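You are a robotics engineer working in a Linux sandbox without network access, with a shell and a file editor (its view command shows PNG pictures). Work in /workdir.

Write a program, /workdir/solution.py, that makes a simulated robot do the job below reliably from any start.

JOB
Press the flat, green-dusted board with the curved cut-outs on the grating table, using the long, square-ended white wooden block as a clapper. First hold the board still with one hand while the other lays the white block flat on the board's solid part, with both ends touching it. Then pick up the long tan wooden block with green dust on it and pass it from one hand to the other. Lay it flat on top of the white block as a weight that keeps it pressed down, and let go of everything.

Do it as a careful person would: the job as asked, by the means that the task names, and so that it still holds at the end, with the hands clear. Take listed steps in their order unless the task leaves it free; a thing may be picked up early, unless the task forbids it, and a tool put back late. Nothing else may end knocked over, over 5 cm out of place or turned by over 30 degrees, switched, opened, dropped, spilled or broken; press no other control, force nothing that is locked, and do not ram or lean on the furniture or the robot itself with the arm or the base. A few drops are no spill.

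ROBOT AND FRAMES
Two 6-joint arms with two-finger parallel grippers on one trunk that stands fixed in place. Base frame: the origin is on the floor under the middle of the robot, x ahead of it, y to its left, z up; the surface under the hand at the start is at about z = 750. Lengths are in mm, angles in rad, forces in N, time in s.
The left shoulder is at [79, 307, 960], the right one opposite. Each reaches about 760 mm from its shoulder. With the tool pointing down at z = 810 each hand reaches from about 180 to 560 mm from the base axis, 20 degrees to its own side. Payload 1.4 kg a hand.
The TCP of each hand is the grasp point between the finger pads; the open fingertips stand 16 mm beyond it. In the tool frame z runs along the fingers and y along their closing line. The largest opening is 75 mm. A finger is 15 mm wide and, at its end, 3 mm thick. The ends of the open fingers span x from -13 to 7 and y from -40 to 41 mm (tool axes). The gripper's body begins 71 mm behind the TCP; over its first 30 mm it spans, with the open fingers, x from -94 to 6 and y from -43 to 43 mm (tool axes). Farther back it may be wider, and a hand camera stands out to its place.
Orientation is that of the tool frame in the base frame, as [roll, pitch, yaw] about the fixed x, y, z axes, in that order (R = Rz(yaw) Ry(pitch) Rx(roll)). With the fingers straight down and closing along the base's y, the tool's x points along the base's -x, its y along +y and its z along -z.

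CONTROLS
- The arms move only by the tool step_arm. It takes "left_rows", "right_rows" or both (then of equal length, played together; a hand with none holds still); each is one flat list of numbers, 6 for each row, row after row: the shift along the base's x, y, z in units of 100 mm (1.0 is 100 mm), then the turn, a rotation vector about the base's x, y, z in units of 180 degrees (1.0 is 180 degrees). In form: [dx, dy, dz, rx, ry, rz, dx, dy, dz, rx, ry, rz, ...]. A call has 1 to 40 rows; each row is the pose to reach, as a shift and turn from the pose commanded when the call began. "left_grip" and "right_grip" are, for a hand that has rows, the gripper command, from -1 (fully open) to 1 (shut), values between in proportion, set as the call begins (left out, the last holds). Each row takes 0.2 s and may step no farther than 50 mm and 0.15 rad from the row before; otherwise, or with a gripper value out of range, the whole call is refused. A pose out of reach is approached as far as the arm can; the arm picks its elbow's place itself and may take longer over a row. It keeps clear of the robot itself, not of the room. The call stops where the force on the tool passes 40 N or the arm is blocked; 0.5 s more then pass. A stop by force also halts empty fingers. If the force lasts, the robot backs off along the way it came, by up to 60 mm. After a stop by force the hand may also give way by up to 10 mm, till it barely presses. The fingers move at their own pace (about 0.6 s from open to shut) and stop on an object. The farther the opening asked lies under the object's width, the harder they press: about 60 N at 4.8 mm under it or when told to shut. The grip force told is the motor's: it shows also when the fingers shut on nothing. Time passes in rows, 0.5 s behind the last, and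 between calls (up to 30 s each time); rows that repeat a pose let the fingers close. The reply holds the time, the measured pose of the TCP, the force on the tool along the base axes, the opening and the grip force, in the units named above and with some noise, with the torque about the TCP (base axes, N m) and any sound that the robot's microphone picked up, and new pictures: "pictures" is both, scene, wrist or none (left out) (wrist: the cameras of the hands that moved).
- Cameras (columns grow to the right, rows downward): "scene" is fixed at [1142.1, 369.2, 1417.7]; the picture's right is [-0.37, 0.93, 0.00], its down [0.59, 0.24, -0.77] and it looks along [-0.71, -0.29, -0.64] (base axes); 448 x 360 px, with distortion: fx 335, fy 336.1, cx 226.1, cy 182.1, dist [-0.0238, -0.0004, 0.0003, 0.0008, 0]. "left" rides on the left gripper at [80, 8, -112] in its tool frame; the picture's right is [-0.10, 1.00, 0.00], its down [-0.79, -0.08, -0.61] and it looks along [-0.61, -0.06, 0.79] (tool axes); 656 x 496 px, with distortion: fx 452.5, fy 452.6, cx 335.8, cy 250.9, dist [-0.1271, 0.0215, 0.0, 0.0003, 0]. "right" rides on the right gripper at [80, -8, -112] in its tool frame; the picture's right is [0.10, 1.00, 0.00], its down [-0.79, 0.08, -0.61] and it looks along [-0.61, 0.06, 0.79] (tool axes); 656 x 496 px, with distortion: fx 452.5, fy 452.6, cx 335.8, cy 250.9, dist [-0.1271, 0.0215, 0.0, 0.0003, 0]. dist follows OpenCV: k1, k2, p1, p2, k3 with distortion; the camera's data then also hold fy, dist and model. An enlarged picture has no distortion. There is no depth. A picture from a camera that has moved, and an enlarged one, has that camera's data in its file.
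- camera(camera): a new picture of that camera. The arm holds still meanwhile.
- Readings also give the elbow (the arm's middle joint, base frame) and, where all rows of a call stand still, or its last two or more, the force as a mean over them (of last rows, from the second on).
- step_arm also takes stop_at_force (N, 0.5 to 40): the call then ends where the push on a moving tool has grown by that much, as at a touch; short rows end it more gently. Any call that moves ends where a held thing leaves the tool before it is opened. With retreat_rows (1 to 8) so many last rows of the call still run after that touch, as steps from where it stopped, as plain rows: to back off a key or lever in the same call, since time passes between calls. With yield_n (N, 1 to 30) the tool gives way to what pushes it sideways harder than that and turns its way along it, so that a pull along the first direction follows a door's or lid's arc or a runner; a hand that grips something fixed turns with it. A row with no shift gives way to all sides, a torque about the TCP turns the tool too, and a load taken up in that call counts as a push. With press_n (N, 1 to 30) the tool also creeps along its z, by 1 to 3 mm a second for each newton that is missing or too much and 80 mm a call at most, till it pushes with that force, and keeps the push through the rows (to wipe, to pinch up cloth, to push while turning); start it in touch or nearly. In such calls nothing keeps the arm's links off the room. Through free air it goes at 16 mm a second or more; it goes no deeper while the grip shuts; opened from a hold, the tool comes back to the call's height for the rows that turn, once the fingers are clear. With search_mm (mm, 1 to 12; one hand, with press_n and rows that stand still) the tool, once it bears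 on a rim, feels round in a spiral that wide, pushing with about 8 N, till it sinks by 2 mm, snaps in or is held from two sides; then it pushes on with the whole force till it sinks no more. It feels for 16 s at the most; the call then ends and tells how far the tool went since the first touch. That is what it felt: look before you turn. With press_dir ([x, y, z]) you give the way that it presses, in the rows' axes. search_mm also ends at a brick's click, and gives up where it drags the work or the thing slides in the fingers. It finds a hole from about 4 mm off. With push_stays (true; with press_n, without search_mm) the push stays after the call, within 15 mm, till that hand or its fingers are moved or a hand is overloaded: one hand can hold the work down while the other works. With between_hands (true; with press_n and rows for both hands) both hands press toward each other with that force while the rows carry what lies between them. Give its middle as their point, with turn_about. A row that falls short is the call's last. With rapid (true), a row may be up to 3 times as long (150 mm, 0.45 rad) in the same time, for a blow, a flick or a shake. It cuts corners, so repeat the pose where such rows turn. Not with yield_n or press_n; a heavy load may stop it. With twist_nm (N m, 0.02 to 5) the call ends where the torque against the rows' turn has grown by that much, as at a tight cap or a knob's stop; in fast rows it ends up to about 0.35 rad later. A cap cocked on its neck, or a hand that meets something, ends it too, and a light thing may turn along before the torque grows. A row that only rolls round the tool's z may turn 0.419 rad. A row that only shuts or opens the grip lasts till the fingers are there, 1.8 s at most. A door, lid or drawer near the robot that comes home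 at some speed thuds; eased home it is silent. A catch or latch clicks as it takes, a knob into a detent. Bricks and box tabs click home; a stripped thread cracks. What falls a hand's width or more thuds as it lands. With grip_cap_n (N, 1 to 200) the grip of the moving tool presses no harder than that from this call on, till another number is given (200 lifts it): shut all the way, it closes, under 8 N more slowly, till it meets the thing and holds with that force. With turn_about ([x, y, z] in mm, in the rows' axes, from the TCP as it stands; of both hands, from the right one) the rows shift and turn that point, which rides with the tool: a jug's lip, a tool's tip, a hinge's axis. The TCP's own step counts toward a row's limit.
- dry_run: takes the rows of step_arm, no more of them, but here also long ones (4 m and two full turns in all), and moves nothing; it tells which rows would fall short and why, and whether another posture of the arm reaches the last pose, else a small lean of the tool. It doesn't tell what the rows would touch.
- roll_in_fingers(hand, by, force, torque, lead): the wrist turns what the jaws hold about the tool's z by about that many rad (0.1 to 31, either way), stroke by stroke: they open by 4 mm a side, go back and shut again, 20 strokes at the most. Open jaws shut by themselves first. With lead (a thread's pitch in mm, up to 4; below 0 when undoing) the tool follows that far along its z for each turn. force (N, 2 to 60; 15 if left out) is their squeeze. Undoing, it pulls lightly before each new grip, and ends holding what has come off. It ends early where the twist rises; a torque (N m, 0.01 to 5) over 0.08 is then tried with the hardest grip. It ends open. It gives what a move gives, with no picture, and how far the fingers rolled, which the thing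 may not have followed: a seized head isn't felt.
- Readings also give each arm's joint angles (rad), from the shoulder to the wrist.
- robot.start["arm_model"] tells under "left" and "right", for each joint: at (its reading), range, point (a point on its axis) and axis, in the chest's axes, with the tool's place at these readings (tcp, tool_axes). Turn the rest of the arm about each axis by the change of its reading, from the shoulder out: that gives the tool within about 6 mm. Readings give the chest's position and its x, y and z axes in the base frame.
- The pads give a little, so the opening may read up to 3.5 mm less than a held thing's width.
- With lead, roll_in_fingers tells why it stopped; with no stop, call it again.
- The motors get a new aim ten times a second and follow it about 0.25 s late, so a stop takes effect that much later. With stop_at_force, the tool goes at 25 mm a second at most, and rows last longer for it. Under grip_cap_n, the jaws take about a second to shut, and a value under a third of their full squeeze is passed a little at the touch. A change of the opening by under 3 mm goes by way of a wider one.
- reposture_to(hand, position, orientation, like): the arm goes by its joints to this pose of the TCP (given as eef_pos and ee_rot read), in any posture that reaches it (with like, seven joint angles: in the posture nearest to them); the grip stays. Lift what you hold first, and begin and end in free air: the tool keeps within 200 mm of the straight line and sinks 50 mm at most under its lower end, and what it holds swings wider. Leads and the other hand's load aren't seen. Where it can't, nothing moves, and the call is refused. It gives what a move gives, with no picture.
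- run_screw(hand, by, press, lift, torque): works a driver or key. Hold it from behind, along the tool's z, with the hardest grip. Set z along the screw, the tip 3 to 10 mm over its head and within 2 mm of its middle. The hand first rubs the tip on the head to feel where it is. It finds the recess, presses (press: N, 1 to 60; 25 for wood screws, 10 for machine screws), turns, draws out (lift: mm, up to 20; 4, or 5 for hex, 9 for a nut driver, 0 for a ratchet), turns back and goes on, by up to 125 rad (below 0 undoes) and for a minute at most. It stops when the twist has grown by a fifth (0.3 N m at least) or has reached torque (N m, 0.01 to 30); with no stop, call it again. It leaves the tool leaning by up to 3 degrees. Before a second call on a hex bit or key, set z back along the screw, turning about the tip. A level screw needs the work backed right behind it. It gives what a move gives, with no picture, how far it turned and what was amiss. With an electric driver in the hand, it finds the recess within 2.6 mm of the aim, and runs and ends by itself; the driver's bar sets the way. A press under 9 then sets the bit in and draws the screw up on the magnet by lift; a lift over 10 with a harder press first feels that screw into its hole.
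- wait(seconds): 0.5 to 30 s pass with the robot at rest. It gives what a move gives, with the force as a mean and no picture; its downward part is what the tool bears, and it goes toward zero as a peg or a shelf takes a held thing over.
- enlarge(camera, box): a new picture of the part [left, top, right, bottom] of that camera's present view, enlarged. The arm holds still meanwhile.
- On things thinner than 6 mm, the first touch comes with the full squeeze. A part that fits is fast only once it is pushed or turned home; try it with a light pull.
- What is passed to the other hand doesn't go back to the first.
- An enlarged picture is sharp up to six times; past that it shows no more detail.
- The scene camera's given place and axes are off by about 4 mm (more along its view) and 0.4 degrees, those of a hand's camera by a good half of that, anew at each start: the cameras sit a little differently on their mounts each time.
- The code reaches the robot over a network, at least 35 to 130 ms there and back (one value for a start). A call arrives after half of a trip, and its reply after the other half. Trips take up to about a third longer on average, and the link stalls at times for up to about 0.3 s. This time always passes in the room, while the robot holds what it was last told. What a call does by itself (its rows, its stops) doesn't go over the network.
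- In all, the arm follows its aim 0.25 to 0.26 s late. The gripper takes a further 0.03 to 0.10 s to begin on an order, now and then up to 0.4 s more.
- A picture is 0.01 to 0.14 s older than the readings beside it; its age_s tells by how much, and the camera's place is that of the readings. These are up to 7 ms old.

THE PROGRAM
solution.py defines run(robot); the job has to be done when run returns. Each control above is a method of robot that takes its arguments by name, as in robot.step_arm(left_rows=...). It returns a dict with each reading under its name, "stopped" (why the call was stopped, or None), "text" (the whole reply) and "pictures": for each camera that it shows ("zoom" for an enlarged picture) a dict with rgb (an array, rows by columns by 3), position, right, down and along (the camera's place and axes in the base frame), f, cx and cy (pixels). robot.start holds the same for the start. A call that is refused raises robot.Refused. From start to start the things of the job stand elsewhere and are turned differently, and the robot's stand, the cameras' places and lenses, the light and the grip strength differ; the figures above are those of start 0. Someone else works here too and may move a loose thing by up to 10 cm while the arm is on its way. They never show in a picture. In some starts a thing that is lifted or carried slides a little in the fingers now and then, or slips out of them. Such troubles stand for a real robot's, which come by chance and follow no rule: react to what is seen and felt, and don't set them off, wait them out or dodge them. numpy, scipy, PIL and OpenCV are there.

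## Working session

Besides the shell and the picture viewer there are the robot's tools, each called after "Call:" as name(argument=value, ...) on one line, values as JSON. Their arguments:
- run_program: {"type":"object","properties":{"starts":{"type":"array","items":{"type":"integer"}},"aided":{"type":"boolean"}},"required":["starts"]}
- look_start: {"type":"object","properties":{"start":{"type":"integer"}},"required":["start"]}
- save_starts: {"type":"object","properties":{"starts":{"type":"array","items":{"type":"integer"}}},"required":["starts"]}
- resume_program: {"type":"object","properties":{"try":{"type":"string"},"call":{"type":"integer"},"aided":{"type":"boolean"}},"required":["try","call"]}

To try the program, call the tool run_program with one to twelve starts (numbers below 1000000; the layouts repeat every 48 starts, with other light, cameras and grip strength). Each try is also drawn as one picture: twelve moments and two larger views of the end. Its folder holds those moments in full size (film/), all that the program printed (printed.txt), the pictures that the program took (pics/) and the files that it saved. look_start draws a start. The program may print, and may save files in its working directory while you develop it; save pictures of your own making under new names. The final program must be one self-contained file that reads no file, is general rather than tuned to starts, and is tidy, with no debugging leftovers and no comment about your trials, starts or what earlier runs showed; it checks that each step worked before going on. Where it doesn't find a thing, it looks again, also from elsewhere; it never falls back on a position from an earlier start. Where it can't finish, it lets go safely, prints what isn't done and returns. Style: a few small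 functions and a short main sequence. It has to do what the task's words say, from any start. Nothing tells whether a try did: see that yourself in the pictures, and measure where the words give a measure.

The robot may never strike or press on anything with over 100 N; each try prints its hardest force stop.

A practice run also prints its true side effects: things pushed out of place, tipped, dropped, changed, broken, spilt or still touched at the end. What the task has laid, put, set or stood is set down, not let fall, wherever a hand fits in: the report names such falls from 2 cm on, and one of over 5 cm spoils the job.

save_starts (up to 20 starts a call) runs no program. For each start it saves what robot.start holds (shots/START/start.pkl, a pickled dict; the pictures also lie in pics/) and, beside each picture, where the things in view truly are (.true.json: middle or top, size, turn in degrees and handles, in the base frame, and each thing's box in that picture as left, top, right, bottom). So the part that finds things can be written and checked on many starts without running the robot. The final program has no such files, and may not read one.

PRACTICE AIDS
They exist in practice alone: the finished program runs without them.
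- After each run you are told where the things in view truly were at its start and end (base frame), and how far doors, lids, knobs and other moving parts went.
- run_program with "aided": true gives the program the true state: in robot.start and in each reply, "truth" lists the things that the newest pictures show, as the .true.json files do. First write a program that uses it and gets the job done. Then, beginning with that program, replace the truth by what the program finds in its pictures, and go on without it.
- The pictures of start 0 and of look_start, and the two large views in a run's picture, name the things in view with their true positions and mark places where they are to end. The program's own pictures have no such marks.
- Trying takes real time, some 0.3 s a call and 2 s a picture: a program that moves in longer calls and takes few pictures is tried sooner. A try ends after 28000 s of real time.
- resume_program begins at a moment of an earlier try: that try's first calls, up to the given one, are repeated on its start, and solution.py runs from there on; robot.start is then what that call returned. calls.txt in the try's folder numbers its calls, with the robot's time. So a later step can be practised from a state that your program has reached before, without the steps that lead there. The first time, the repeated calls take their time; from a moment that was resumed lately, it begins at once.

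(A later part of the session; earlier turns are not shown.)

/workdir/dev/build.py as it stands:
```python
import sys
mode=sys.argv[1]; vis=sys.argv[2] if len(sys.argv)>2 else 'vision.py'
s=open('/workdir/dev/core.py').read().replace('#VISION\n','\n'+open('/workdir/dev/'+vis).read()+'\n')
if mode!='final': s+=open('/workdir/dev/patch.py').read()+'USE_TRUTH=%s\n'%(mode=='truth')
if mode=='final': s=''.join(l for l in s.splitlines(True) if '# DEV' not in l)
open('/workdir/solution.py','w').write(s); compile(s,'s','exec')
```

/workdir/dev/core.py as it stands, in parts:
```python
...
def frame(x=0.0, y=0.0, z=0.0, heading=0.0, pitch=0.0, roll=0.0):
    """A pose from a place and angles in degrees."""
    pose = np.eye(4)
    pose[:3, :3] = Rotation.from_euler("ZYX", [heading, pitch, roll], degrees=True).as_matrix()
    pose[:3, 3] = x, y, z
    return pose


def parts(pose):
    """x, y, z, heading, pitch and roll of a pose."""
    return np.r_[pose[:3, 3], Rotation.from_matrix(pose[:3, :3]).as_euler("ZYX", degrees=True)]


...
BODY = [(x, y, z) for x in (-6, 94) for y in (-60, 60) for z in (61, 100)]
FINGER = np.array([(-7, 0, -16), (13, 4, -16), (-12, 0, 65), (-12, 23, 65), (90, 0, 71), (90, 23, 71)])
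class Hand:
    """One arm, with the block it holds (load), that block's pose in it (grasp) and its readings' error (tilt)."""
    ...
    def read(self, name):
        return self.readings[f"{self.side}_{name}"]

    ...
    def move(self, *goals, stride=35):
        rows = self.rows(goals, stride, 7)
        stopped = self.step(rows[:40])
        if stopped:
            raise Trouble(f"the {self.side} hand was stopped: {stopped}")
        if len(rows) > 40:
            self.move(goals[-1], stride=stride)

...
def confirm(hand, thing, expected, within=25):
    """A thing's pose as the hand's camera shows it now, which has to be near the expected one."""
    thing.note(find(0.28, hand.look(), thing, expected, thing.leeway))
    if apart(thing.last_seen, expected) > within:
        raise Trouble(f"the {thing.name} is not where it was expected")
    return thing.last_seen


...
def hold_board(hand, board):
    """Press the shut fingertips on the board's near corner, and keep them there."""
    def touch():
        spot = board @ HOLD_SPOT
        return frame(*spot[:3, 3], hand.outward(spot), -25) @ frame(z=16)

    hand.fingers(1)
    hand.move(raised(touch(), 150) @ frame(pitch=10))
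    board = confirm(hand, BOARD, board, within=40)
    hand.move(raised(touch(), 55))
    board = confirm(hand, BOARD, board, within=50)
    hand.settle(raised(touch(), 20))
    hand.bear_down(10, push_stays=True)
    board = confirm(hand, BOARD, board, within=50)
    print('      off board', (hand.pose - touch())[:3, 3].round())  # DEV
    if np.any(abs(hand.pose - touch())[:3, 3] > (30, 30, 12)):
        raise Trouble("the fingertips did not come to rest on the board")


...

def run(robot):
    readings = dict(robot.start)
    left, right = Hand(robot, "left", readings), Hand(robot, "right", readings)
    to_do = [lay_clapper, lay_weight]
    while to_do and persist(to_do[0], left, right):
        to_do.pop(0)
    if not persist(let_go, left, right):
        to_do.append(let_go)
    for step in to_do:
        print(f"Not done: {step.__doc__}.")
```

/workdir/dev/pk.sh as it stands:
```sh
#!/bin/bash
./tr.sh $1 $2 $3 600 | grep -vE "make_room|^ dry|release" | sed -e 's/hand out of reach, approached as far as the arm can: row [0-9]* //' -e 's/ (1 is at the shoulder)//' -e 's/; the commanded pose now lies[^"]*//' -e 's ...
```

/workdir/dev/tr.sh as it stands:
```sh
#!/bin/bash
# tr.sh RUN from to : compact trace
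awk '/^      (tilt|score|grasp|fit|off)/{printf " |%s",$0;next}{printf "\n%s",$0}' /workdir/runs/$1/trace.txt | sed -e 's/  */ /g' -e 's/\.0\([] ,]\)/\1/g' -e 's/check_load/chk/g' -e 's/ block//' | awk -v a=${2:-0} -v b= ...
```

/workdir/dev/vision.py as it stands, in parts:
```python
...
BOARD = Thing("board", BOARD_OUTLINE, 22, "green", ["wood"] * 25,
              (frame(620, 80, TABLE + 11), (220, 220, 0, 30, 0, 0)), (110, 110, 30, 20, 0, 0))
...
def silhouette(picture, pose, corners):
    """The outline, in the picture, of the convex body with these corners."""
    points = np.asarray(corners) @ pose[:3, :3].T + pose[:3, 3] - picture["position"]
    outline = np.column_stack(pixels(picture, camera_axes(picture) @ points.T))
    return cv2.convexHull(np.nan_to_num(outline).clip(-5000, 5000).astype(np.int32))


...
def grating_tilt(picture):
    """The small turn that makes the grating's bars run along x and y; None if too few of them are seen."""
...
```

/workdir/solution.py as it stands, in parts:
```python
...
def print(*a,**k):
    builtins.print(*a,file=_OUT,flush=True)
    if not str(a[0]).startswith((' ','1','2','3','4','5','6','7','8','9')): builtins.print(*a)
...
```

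```bash
cd /workdir/dev; ./tr.sh 034_start110 70 150 420 | grep -vE "^ *dry|make_room|release|set_down" | sed -e 's/fit [a-z_]* //' -e 's/hand out of reach, approached as far as the arm can: row [0-9]* //' -e 's/ (1 is at the shoulder)//' | cut -c1-250 | head -40
```

```text
dusty right [ 338. -279. 776. 32. -28. 0.]
 78 134 pick/move R p[339.8 -281.8 887.1] F[4.8 -2.7 0.9] w75 0 | tilt [-2. -2.3 3.6] 5562 | dusty 0.81 [392.2 -241.7 775.8 31.5 0 0] err [-1.8 0.3 3.8 0.5] tilt 0
 80 138.7 pick/move R p[342.8 -272.3 847] F[0.7 -1.4 3] w75 0 | tilt [-2.1 -2.3 3.6] 5258 | dusty 0.82 [392.1 -241.5 774.4 31.5 0 0] err [-1.9 0.5 2.4 0.5] tilt 0
 82 142.6 pick/settle R p[340.8 -272.2 826.8] F[0.9 0.1 2.8] w75 0 | tilt [-2.1 -2.3 3.7] 4878 | dusty 0.81 [392.4 -242 774.1 31.4 0 0] err [-1.6 0 2.1 0.4] tilt 0
 84 148.5 pick/settle R p[341.4 -274 777.6] F[-2.1 0.4 3.1] w75 0 
 85 150.1 pick/take/fingers R p[340.3 -273.5 776.2] F[-1.2 -0.4 0.3] w49.5 51 
 86 152.3 pick/lift/carry/move R p[338.3 -273.7 885.7] F[-0.3 0 0.8] w0 40 ['stopped in row 7 (right hand): the held thing left the tool; the commanded pose is now the measured one'] 
Trouble: the dusty is not in the right hand.
dusty right [ 319. -283. 776. 33. -28. 0.]
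 94 162.8 pick/move R p[321.9 -285.7 886.4] F[3.8 -0.9 2.1] w75.2 0 | tilt [-2. -2.3 3.6] 5830 | dusty 0.80 [375.5 -244 775.4 32.2 0 0] err [-0.5 1 3.4 0.2] tilt 0
 96 165.9 pick/move R p[326.3 -274.4 846.7] F[0.1 -1.6 2.5] w75.2 0 | tilt [-2.1 -2.5 3.5] 4911 | dusty 0.82 [375.4 -244 774.2 32.2 0 0] err [-0.6 1 2.2 0.2] tilt 0
 98 169.6 pick/settle R p[324.5 -274.4 825.3] F[2.3 -0.5 2.4] w75.2 0 | tilt [-2. -2.3 3.9] 4699 | dusty 0.83 [373.8 -245.6 774.6 32.2 0 0] err [-2.2 -0.6 2.6 0.2] tilt 0
100 173.9 pick/settle R p[322.1 -277.2 779.5] F[0 1.8 2.9] w75.2 0 
101 175.5 pick/take/fingers R p[322.3 -278 778.9] F[-0.4 0.6 1.9] w49.5 50 
102 178.2 pick/lift/carry/move R p[319.8 -277.5 892.8] F[0.5 0.4 -0.6] w0 39 ['stopped in row 7 (right hand): the held thing left the tool; the commanded pose is now the measured one'] 
Trouble: the dusty is not in the right hand.
dusty right [ 274. -278. 776. 26. -8. -0.]
114 189.7 pick/move R p[277 -280.3 886.2] F[5.4 -1.1 -0.2] w75 0 | tilt [-0.7 -1.6 4.2] 4040 | dusty 0.82 [345.7 -240.1 776.9 25.1 0 0] err [-0.3 0.9 4.9 0.1] tilt 0
116 193.7 pick/move R p[279.3 -271.7 849.7] F[-0.5 -0.1 1.7] w75 0 | tilt [-0.6 -1.7 4.2] 3366 | dusty 0.80 [345.8 -240.3 776.5 25.1 0 0] err [-0.2 0.7 4.5 0.1] tilt 0
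118 198.4 pick/settle R p[278.7 -271 828] F[0.8 0 2] w75 0 | tilt [-0.7 -1.6 4.3] 3141 | dusty 0.80 [345.8 -240.3 774.9 25 0 0] err [-0.2 0.7 2.9 0] tilt 0
120 204.8 pick/settle R p[279.4 -271.8 778.8] F[-1.6 -0.2 2.9] w75 0 
121 206.5 pick/take/fingers R p[279.5 -272.1 778.3] F[-2 0.5 2.1] w49.6 51 
122 208.5 pick/lift/carry/move R p[267.7 -273.1 890.5] F[0.5 -0.6 -4.7] w49.6 51 | tilt [-0.7 -1.2 4.2] 3741 | dusty 0.66 [334.1 -242.2 882.9 24.4 2.1 0.7] err [0.1 0.8 2.9 -0.6] tilt 3 | grasp [-73.5 -0.6 5. 0.3 -7.1 -0.1]
125 213.9 pass_over/carry/move R p[374.7 -170.1 891.2] F[-5.1 -2.1 -3.1] w49.6 51 | tilt [-0.5 -2. 4.1] 2982 | dusty 0.46 [375.6 -96.3 881.8 89.5 4.1 0.1] err [-3.4 -0.3 3.8 -0.5] tilt 5 | grasp [-74.2 0.2 4. 0.4 -12.2 -0.8]
127 216.9 pass_over/carry/move R p[370.4 -162.2 883.9] F[8.6 3 -2.1] w49.6 51 | tilt [-0.6 -2.2 4.4] 2898 | dusty 0.43 [370 -88 879.7 90.6 0.5 0.8] err [-2 -2 3.7 -0.4] tilt 1 | grasp [-74.3 0.4 3.5 0.3 -12. -0.6]
129 222.7 pass_over/move L p[368.6 51.6 927.6] F[-3.7 3.3 0.1] w74.5 0 | tilt [1. 0.5 0.7] 2946 | dusty 0.91 [372.9 -93 874.8 -89.1 -2 0.1] err [0.9 -7 -1.2 -0.1] tilt 1
131 226.2 pass_over/move L p[374.7 16.9 900.4] F[-1.4 1.7 1.3] w74.5 0 | tilt [1. 0.2 0.7] 3198 | dusty 0.83 [373 -92.9 875.8 -88.8 -2.2 1] err [1 -5.9 -0.2 0.2] tilt 1
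133 230.7 pass_over/settle L p[367.1 -16.6 872.5] F[-3.4 2.9 0] w74.5 0 
134 231.6 pass_over/settle L p[372.2 -19.1 876.2] F[-4.8 4.3 -0.9] w74.5 0 
135 233.2 pass_over/take/fingers L p[372.2 -19.1 876.6] F[-1.3 2.1 0.1] w49.9 52 
137 235.7 pass_over/park/move R p[372.8 -171.1 945.6] F[0.4 0.6 -2.1] w74.7 0 
138 239.2 pass_over/park/move R p[319.4 -377.2 998.2] F[-6.9 3.3 -3.5] w74.7 0 
139 240.3 pass_over/lift/carry/move L p[368.3 -11.9 887.2] F[-3 2.4 -3.5] w49.8 51 | tilt [1. 0.3 0.5] 2681 | dusty 0.80 [370.8 -85.5 883 -88.7 1.2 -1.6] err [-0.2 -7.5 1 0.3] tilt 3 | grasp [-73.7 -0.9 2.7 0.1 -29.9 0.6]
141 242.7 carry/move L p[370.3 -16.3 888.3] F[2.9 -1.6 -1.4] w49.8 51 | white 0.62 [473.8 273.5 796 -4.5 0 0] err [-5.2 1.5 0 0.5] tilt 0
```

```bash
cd /workdir/dev; grep -nE " (97\.1|100\.2|104\.2) s" ../runs/034_start111/calls.txt; python3 - <<'E'
s=open('core.py').read().replace('#VISION\n',open('vision.py').read())
s=''.join(l for l in s.splitlines(True) if '# DEV' not in l)
s+='''
def run(robot):
    readings=dict(robot.start); right=Hand(robot,"right",readings)
    def probe(tag,n=4):
        shots=[]
        for i in range(n):
            shots.append(robot.camera(camera="right")["pictures"]["right"])
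            if i==1: readings.update(robot.wait(seconds=1.0))
        out=[]
        for p in shots:
            pose=right.pose; pose[:3,:3]=right.tilt.T@pose[:3,:3]; p=dict(p,cast=0,hidden=[silhouette(p,pose,BODY)]+[silhouette(p,pose,FINGER*(1,k,1)) for k in (1,-1)])
            t=grating_tilt(p); out.append((None if t is None else np.degrees(Rotation.from_matrix(t).as_rotvec()).round(1).tolist(),round(float(np.degrees(np.arcsin(p["along"][2]))),1)))
        print(tag,parts(right.pose).round(1),np.round(readings["right_joint angles"],2),out)
    probe("look1")
    x,y,z,h,p,r=parts(right.pose)
    for dz,pitch in ((-100,-20),(-100,-25),(-100,-20),(-100,-15),(-60,-25),(0,-15),(0,-25),(-100,-25)):
        right.move(frame(x,y+10,z+dz,h,pitch)); probe("%d %d"%(dz,pitch))
'''
open('../solution.py','w').write(s)
E
```

```text
61:61 97.1 s step_arm
62:62 100.2 s step_arm
63:63 100.2 s camera
64:64 104.2 s step_arm
65:65 104.2 s camera
```

Call:
resume_program(try="034_start111", call=62, aided=true)

```text
start 111: the program ran to its end; ended at 128 s after 53 calls; force stops 0; side effects: white block is still touched; picture: runs/035_start111/film.png
truly, at the start (base frame, mm): routed offcut middle [669.0, 107.0, 761.0], turned 180.0 degrees; white wooden block middle [390.0, -120.0, 774.0], turned 2.0 degrees; dusty wooden block middle [506.0, -346.0, 772.0], turned 36.0 degrees; thin wooden sliver middle [544.0, 55.0, 764.0], turned 180.0 degrees
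truly, at the end (base frame, mm): routed offcut middle [669.0, 107.0, 761.0], turned 180.0 degrees; white wooden block middle [576.0, 201.0, 877.0], turned 172.0 degrees; dusty wooden block middle [506.0, -346.0, 772.0], turned 36.0 degrees; thin wooden sliver middle [544.0, 55.0, 764.0], turned 180.0 degrees
look1 [458.9  -9.8 934.1  37.8 -11.8   1.6] [ 0.62  1.1   0.    0.3   1.53  1.54 -0.04] [([2.2, -5.0, -3.0], -41.0), ([2.4, -5.4, -3.0], -41.3), ([-0.1, -2.0, -3.0], -40.5), ([-0.1, -2.1, -3.0], -40.5)]
-100 -20 [ 4.594e+02  1.600e+00  8.429e+02  3.870e+01 -2.160e+01 -1.000e-01] [ 0.65  0.79  0.    1.26  0.7   1.56 -0.03] [([-2.4, 2.5, -2.8], -30.0), ([-2.4, 2.4, -2.8], -30.2), ([0.7, -1.5, -2.7], -30.8), ([0.8, -1.4, -2.7], -30.8)]
-100 -25 [ 4.578e+02 -2.000e-01  8.230e+02  3.760e+01 -2.330e+01  0.000e+00] [ 0.65  0.78  0.    1.38  0.58  1.57 -0.01] [([0.7, -1.3, -2.5], -28.9), ([0.6, -2.1, -2.6], -29.0), ([0.7, -1.5, -2.7], -29.1), ([0.7, -1.2, -2.6], -29.1)]
-100 -20 [461.3   2.2 844.6  37.6 -21.9   0. ] [ 0.64  0.8   0.    1.26  0.7   1.57 -0.01] [([0.8, -1.7, -2.7], -30.6), ([0.9, -1.5, -2.6], -30.6), ([0.8, -1.5, -2.6], -30.5), ([0.7, -1.7, -2.7], -30.5)]
-100 -15 [ 4.587e+02  1.000e-01  8.333e+02  3.770e+01 -1.440e+01 -0.000e+00] [ 0.65  0.94  0.    1.03  0.92  1.57 -0.01] [([0.5, -1.8, -2.7], -38.1), ([0.6, -1.6, -2.6], -38.1), ([0.6, -1.6, -2.5], -38.0), ([0.5, -1.5, -2.6], -38.0)]
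-60 -25 [459.   -1.1 866.2  37.9 -24.4   0. ] [ 0.64  0.72  0.    1.32  0.68  1.56 -0.02] [([0.7, -1.8, -2.7], -28.1), ([0.7, -1.8, -2.6], -28.1), ([0.8, -1.7, -2.7], -28.1), ([0.7, -1.8, -2.7], -28.1)]
0 -15 [ 4.595e+02  3.000e-01  9.457e+02  3.780e+01 -1.620e+01  0.000e+00] [ 0.64  0.94  0.    0.57  1.35  1.57 -0.01] [([1.1, -3.1, -2.7], -36.8), ([0.9, -2.9, -2.8], -36.4), ([0.6, -1.8, -2.8], -36.2), ([0.5, -2.1, -2.7], -36.2)]
0 -25 [455.3  -1.8 917.3  37.7 -22.5  -0. ] [ 0.65  0.71  0.    1.12  0.92  1.57 -0.01] [([0.6, -1.5, -2.6], -30.0), ([0.6, -1.4, -2.7], -30.0), ([0.7, -1.5, -2.8], -30.0), ([0.6, -1.9, -2.9], -30.0)]
-100 -25 [ 4.636e+02  5.100e+00  8.531e+02  3.790e+01 -2.720e+01 -1.000e-01] [ 0.65  0.72  0.    1.38  0.56  1.56 -0.01] [([1.0, -1.6, -2.5], -25.2), ([1.0, -1.7, -2.6], -25.2), ([1.0, -1.2, -2.7], -25.3), ([1.0, -2.2, -2.6], -25.3)]
```

```bash
cd /workdir/dev; python3 - <<'E'
def sub(s,a,b):
    assert s.count(a)==1,(a,s.count(a)); return s.replace(a,b)
c=open('core.py').read()
c=sub(c,'''    """A thing's pose as the hand's camera shows it now, which has to be near the expected one."""
''','''    """A thing's pose as the hand sees it once the arm has stopped swaying; it has to be near the expected one."""
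    hand.readings.update(hand.robot.wait(seconds=1))
''')
c=sub(c,'''    board = confirm(hand, BOARD, board, within=50)
    hand.settle''','''    board = confirm(hand, BOARD, board, within=35)
    hand.settle''')
c=sub(c,'''    board = confirm(hand, BOARD, board, within=50)
    print''','''    board = confirm(hand, BOARD, board, within=35)
    print''')
open('core.py','w').write(c)
E
python3 build.py vision
```

```text
(no output)
```

Call:
run_program(starts=[111,500,501,502,503,504,505,506,507,508,509,510], aided=true)

```text
start 111: the program ran to its end; ended at 333 s after 197 calls; force stops 0; side effects: none; picture: runs/036_start111/film.png
truly, at the start (base frame, mm): routed offcut middle [669.0, 107.0, 761.0], turned 180.0 degrees; white wooden block middle [390.0, -120.0, 774.0], turned 2.0 degrees; dusty wooden block middle [506.0, -346.0, 772.0], turned 36.0 degrees; thin wooden sliver middle [544.0, 55.0, 764.0], turned 180.0 degrees
truly, at the end (base frame, mm): routed offcut middle [669.0, 107.0, 761.0], turned 180.0 degrees; white wooden block middle [599.0, 232.0, 796.0], turned -7.0 degrees; dusty wooden block middle [599.0, 234.0, 842.0], turned 173.0 degrees; wood file middle [569.0, -598.0, 765.0], turned -81.0 degrees; medium hex key middle [488.0, -680.0, 754.0], turned -174.0 degrees; steel rule middle [392.0, -722.0, 751.0], turned 94.0 degrees; white foam scrap middle [648.0, -528.0, 764.0], turned -168.0 degrees
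white block left [ 350. -127.  778.    1.  -30.    0.]
Trouble: the white block is not in the left hand.
white block left [ 340. -118.  778.    2.  -30.   -0.]
Trouble: the white block is not in the left hand.
white block left [ 333. -107.  778.    1.  -30.    0.]
Trouble: the white block is not in the left hand.
white block left [325. -99. 778.   4. -22.   0.]
Trouble: the white block is not in the left hand.
white block left [315. -89. 778.   3. -10.  -0.]
dusty block right [ 464. -385.  776.   36.  -28.    0.]

start 500: the program ran to its end; ended at 233 s after 141 calls; force stops 0; side effects: none; picture: runs/036_start500/film.png
truly, at the start (base frame, mm): routed offcut middle [584.0, 52.0, 761.0], turned 180.0 degrees; white wooden block middle [430.0, -211.0, 774.0], turned -169.0 degrees; dusty wooden block middle [332.0, -449.0, 772.0], turned 17.0 degrees; thin wooden sliver middle [476.0, -44.0, 764.0], turned -180.0 degrees; wood file middle [484.0, -652.0, 765.0], turned -81.0 degrees
truly, at the end (base frame, mm): routed offcut middle [584.0, 52.0, 761.0], turned 180.0 degrees; white wooden block middle [504.0, 181.0, 796.0], turned -5.0 degrees; dusty wooden block middle [502.0, 180.0, 842.0], turned 175.0 degrees; wood file middle [484.0, -652.0, 765.0], turned -81.0 degrees; white foam scrap middle [563.0, -582.0, 764.0], turned -168.0 degrees; thin wooden sliver middle [476.0, -44.0, 764.0], turned -180.0 degrees
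white block right [ 369. -211.  778.   11.  -28.    0.]
dusty block right [ 271. -457.  776.   16.  -28.    0.]

start 501: the program ran to its end; ended at 244 s after 147 calls; force stops 0; side effects: none; picture: runs/036_start501/film.png
truly, at the start (base frame, mm): routed offcut middle [670.0, 157.0, 761.0], turned 180.0 degrees; white wooden block middle [363.0, -103.0, 774.0], turned 167.0 degrees; dusty wooden block middle [418.0, -304.0, 772.0], turned -145.0 degrees; thin wooden sliver middle [545.0, 105.0, 764.0], turned 180.0 degrees
truly, at the end (base frame, mm): routed offcut middle [669.0, 157.0, 761.0], turned 180.0 degrees; white wooden block middle [603.0, 285.0, 796.0], turned 174.0 degrees; dusty wooden block middle [600.0, 285.0, 842.0], turned -7.0 degrees; wood file middle [569.0, -548.0, 765.0], turned -81.0 degrees; medium hex key middle [488.0, -630.0, 754.0], turned -174.0 degrees; steel rule middle [392.0, -672.0, 751.0], turned 94.0 degrees; white foam scrap middle [648.0, -478.0, 764.0], turned -168.0 degrees; thin wooden sliver middle [545.0, 105.0, 764.0], turned 180.0 degrees
white block left [ 323. -103.  778.  -13.  -22.   -0.]
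dusty block right [ 373. -349.  776.   35.  -28.    0.]
Trouble: the dusty block is not where it was expected.
dusty block right [ 464. -359.  775.   34.  -28.    0.]

start 502: the program ran to its end; ended at 306 s after 193 calls; force stops 0; side effects: none; picture: runs/036_start502/film.png
truly, at the start (base frame, mm): routed offcut middle [534.0, 30.0, 761.0], turned 180.0 degrees; white wooden block middle [349.0, -236.0, 774.0], turned -7.0 degrees; dusty wooden block middle [242.0, -423.0, 772.0], turned 53.0 degrees; thin wooden sliver middle [426.0, -91.0, 764.0], turned 180.0 degrees; wood file middle [434.0, -675.0, 765.0], turned -81.0 degrees; white foam scrap middle [513.0, -605.0, 764.0], turned -168.0 degrees
truly, at the end (base frame, mm): routed offcut middle [534.0, 30.0, 761.0], turned 180.0 degrees; white wooden block middle [466.0, 153.0, 796.0], turned 174.0 degrees; dusty wooden block middle [465.0, 153.0, 842.0], turned 174.0 degrees; wood file middle [434.0, -675.0, 765.0], turned -81.0 degrees; white foam scrap middle [513.0, -605.0, 764.0], turned -168.0 degrees; thin wooden sliver middle [426.0, -88.0, 764.0], turned -180.0 degrees; medium hex key middle [353.0, -757.0, 754.0], turned -174.0 degrees
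white block right [ 268. -237.  778.   -4.   -8.   -0.]
Trouble: the white block is not in the right hand.
white block right [ 248. -218.  778.  -10.    0.    0.]
dusty block right [ 271. -381.  776. -125.  -28.   -0.]
Trouble: the dusty block is not in the right hand.
dusty block right [ 273. -377.  776. -125.  -28.    0.]
Trouble: the dusty block is not where it was expected.
dusty block right [ 259. -449.  773.   54.  -28.   -0.]

start 503: the program ran to its end; ended at 238 s after 140 calls; force stops 0; side effects: none; picture: runs/036_start503/film.png
truly, at the start (base frame, mm): routed offcut middle [668.0, 57.0, 761.0], turned 180.0 degrees; white wooden block middle [369.0, -182.0, 774.0], turned 175.0 degrees; dusty wooden block middle [363.0, -414.0, 772.0], turned 134.0 degrees; thin wooden sliver middle [575.0, -18.0, 764.0], turned 173.0 degrees
truly, at the end (base frame, mm): routed offcut middle [667.0, 57.0, 761.0], turned 180.0 degrees; white wooden block middle [602.0, 177.0, 796.0], turned -5.0 degrees; dusty wooden block middle [606.0, 171.0, 842.0], turned -7.0 degrees; wood file middle [567.0, -648.0, 765.0], turned -81.0 degrees; medium hex key middle [486.0, -730.0, 754.0], turned -174.0 degrees; white foam scrap middle [646.0, -578.0, 764.0], turned -168.0 degrees
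white block right [ 298. -173.  778.   -3.   -8.   -0.]
dusty block right [ 326. -366.  776.  -45.  -28.    0.]

start 504: the program ran to its end; ended at 218 s after 128 calls; force stops 0; side effects: none; picture: runs/036_start504/film.png
truly, at the start (base frame, mm): routed offcut middle [732.0, 107.0, 761.0], turned 180.0 degrees; white wooden block middle [360.0, -71.0, 774.0], turned 86.0 degrees; dusty wooden block middle [467.0, -291.0, 772.0], turned -168.0 degrees
truly, at the end (base frame, mm): routed offcut middle [731.0, 107.0, 761.0], turned 180.0 degrees; white wooden block middle [662.0, 233.0, 796.0], turned 173.0 degrees; dusty wooden block middle [657.0, 233.0, 842.0], turned -7.0 degrees; wood file middle [632.0, -598.0, 765.0], turned -81.0 degrees; medium hex key middle [551.0, -680.0, 754.0], turned -174.0 degrees; steel rule middle [455.0, -722.0, 751.0], turned 94.0 degrees
white block left [351. -29. 778. -94. -30.  -0.]
dusty block right [ 397. -309.  776.   12.  -28.   -0.]
Trouble: the dusty block is not where it was expected.
dusty block right [ 320. -282.  775.    9.  -21.    0.]

start 505: the program ran to its end; ended at 390 s after 245 calls; force stops 0; side effects: none; picture: runs/036_start505/film.png
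truly, at the start (base frame, mm): routed offcut middle [719.0, 107.0, 761.0], turned 180.0 degrees; white wooden block middle [448.0, -151.0, 774.0], turned 12.0 degrees; dusty wooden block middle [379.0, -332.0, 772.0], turned 101.0 degrees
truly, at the end (base frame, mm): routed offcut middle [718.0, 107.0, 761.0], turned 180.0 degrees; white wooden block middle [649.0, 223.0, 796.0], turned 175.0 degrees; dusty wooden block middle [380.0, -90.0, 772.0], turned -90.0 degrees; wood file middle [618.0, -598.0, 765.0], turned -81.0 degrees; medium hex key middle [537.0, -680.0, 754.0], turned -174.0 degrees; steel rule middle [441.0, -722.0, 751.0], turned 94.0 degrees
white block right [ 386. -143.  778.   10.  -28.   -0.]
dusty block right [ 366. -262.  776.  -78.  -28.    0.]
Trouble: the dusty block is not where the scene camera should show it.
Trouble: the dusty block is not where the scene camera should show it.
Trouble: the white block is not where the scene camera should show it.
Trouble: the white block is not to be seen.
Trouble: the white block is not where the scene camera should show it.
Trouble: the white block is not where the scene camera should show it.
Trouble: the white block is not where the scene camera should show it.
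Trouble: the white block is not to be seen.
Trouble: the white block is not where the scene camera should show it.
Trouble: the white block is not to be seen.
Trouble: the white block is not where the scene camera should show it.
Trouble: the white block is not where the scene camera should show it.
Trouble: the white block is not where the scene camera should show it.
Trouble: the white block is not where the scene camera should show it.
Not done: pass the dusty block between the hands and lay it on the white block.

start 506: the program ran to its end; ended at 201 s after 113 calls; force stops 0; side effects: none; picture: runs/036_start506/film.png
truly, at the start (base frame, mm): routed offcut middle [634.0, 120.0, 761.0], turned 180.0 degrees; white wooden block middle [397.0, -132.0, 774.0], turned 14.0 degrees; dusty wooden block middle [469.0, -284.0, 772.0], turned -147.0 degrees; thin wooden sliver middle [526.0, 78.0, 764.0], turned 180.0 degrees; wood file middle [534.0, -585.0, 765.0], turned -81.0 degrees
truly, at the end (base frame, mm): routed offcut middle [634.0, 120.0, 761.0], turned 180.0 degrees; white wooden block middle [567.0, 249.0, 796.0], turned -7.0 degrees; dusty wooden block middle [567.0, 251.0, 842.0], turned -7.0 degrees; wood file middle [534.0, -585.0, 765.0], turned -81.0 degrees; medium hex key middle [453.0, -667.0, 754.0], turned -174.0 degrees; white foam scrap middle [613.0, -515.0, 764.0], turned -168.0 degrees; steel rule middle [357.0, -709.0, 751.0], turned 94.0 degrees; thin wooden sliver middle [526.0, 78.0, 764.0], turned 180.0 degrees
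white block left [ 350. -141.  778.   14.  -30.    0.]
dusty block right [ 414. -311.  776.   33.  -28.   -0.]

start 507: the program ran to its end; ended at 353 s after 302 calls; force stops 0; side effects: none; picture: runs/036_start507/film.png
truly, at the start (base frame, mm): routed offcut middle [620.0, 102.0, 761.0], turned 180.0 degrees; white wooden block middle [374.0, -120.0, 774.0], turned 180.0 degrees; dusty wooden block middle [325.0, -289.0, 772.0], turned 161.0 degrees; thin wooden sliver middle [491.0, 47.0, 764.0], turned 180.0 degrees; wood file middle [528.0, -598.0, 765.0], turned -81.0 degrees
truly, at the end (base frame, mm): routed offcut middle [620.0, 102.0, 761.0], turned 180.0 degrees; white wooden block middle [553.0, 229.0, 796.0], turned 174.0 degrees; dusty wooden block middle [554.0, 227.0, 842.0], turned -7.0 degrees; wood file middle [528.0, -598.0, 765.0], turned -81.0 degrees; medium hex key middle [447.0, -680.0, 754.0], turned -174.0 degrees; white foam scrap middle [607.0, -528.0, 764.0], turned -168.0 degrees; steel rule middle [351.0, -722.0, 751.0], turned 94.0 degrees; thin wooden sliver middle [491.0, 47.0, 764.0], turned 180.0 degrees
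Trouble: the board is not to be seen.
white block right [ 518. -552.  778.  -73.  -28.   -0.]
Trouble: the white block is not where it was expected.
white block right [ 481. -467.  788.  -81.  -28.    0.]
Trouble: the white block is not where it was expected.
white block right [ 399. -480.  812.  -86.  -28.    0.]
Trouble: the white block is not where it was expected.
white block right [ 368. -422.  863.  -86.  -28.    0.]
Trouble: the white block is not where it was expected.
white block right [ 323. -352.  893.  -88.  -28.   -0.]
Trouble: the white block is not where it was expected.
white block right [ 306. -313.  919.  -85.  -28.    0.]
Trouble: the white block is not where it was expected.
Trouble: the white block is out of reach.
white block left [ 329. -124.  778.   -0.  -22.    0.]
dusty block right [ 252. -261.  776.  -19.   -8.    0.]

start 508: the program ran to its end; ended at 210 s after 133 calls; force stops 0; side effects: none; picture: runs/036_start508/film.png
truly, at the start (base frame, mm): routed offcut middle [553.0, 158.0, 761.0], turned -180.0 degrees; white wooden block middle [299.0, -70.0, 774.0], turned -180.0 degrees; dusty wooden block middle [334.0, -223.0, 772.0], turned 51.0 degrees; thin wooden sliver middle [463.0, 105.0, 764.0], turned -180.0 degrees; wood file middle [453.0, -548.0, 765.0], turned -81.0 degrees
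truly, at the end (base frame, mm): routed offcut middle [553.0, 158.0, 761.0], turned -180.0 degrees; white wooden block middle [481.0, 288.0, 796.0], turned 173.0 degrees; dusty wooden block middle [470.0, 291.0, 842.0], turned 173.0 degrees; wood file middle [453.0, -548.0, 765.0], turned -81.0 degrees; white foam scrap middle [532.0, -478.0, 764.0], turned -168.0 degrees; medium hex key middle [372.0, -630.0, 754.0], turned -174.0 degrees; steel rule middle [276.0, -672.0, 751.0], turned 95.0 degrees; thin wooden sliver middle [462.0, 108.0, 764.0], turned 180.0 degrees
white block right [241. -64. 778.   0.  -8.   0.]
Trouble: the white block is not where it was expected.
white block left [325. -62. 780.   1. -22.   0.]
dusty block right [ 315. -259.  776.   51.  -28.   -0.]

start 509: the program ran to its end; ended at 239 s after 148 calls; force stops 0; side effects: none; picture: runs/036_start509/film.png
truly, at the start (base frame, mm): routed offcut middle [634.0, 88.0, 761.0], turned 180.0 degrees; white wooden block middle [348.0, -131.0, 774.0], turned 180.0 degrees; dusty wooden block middle [495.0, -318.0, 772.0], turned 46.0 degrees; thin wooden sliver middle [526.0, -23.0, 764.0], turned 180.0 degrees; wood file middle [534.0, -617.0, 765.0], turned -81.0 degrees
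truly, at the end (base frame, mm): routed offcut middle [634.0, 88.0, 761.0], turned 180.0 degrees; white wooden block middle [579.0, 213.0, 796.0], turned -7.0 degrees; dusty wooden block middle [575.0, 213.0, 842.0], turned 173.0 degrees; wood file middle [534.0, -617.0, 765.0], turned -81.0 degrees; white foam scrap middle [613.0, -547.0, 764.0], turned -168.0 degrees; medium hex key middle [453.0, -699.0, 754.0], turned -174.0 degrees; steel rule middle [357.0, -741.0, 751.0], turned 94.0 degrees
white block right [ 273. -135.  778.    0.   -8.    0.]
dusty block right [ 455. -366.  776.   46.  -28.    0.]
Trouble: the dusty block is not where it was expected.
dusty block right [ 362. -392.  775.   45.  -28.   -0.]

start 510: the program ran to its end; ended at 261 s after 156 calls; force stops 0; side effects: none; picture: runs/036_start510/film.png
truly, at the start (base frame, mm): routed offcut middle [551.0, 102.0, 761.0], turned 180.0 degrees; white wooden block middle [342.0, -147.0, 774.0], turned 9.0 degrees; dusty wooden block middle [348.0, -316.0, 772.0], turned -114.0 degrees; thin wooden sliver middle [466.0, 47.0, 764.0], turned 180.0 degrees
truly, at the end (base frame, mm): routed offcut middle [551.0, 102.0, 761.0], turned 180.0 degrees; white wooden block middle [487.0, 231.0, 796.0], turned 172.0 degrees; dusty wooden block middle [483.0, 234.0, 842.0], turned -9.0 degrees; wood file middle [443.0, -598.0, 765.0], turned -81.0 degrees; white foam scrap middle [522.0, -528.0, 764.0], turned -168.0 degrees; medium hex key middle [362.0, -680.0, 754.0], turned -174.0 degrees; steel rule middle [266.0, -722.0, 751.0], turned 94.0 degrees; thin wooden sliver middle [466.0, 47.0, 764.0], turned 180.0 degrees
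white block right [ 265. -158.  778.   10.   -8.   -0.]
dusty block right [ 324. -363.  776.   68.  -28.   -0.]
Trouble: the dusty block is not in the right hand.
dusty block right [ 317. -365.  776.   68.  -28.    0.]
```

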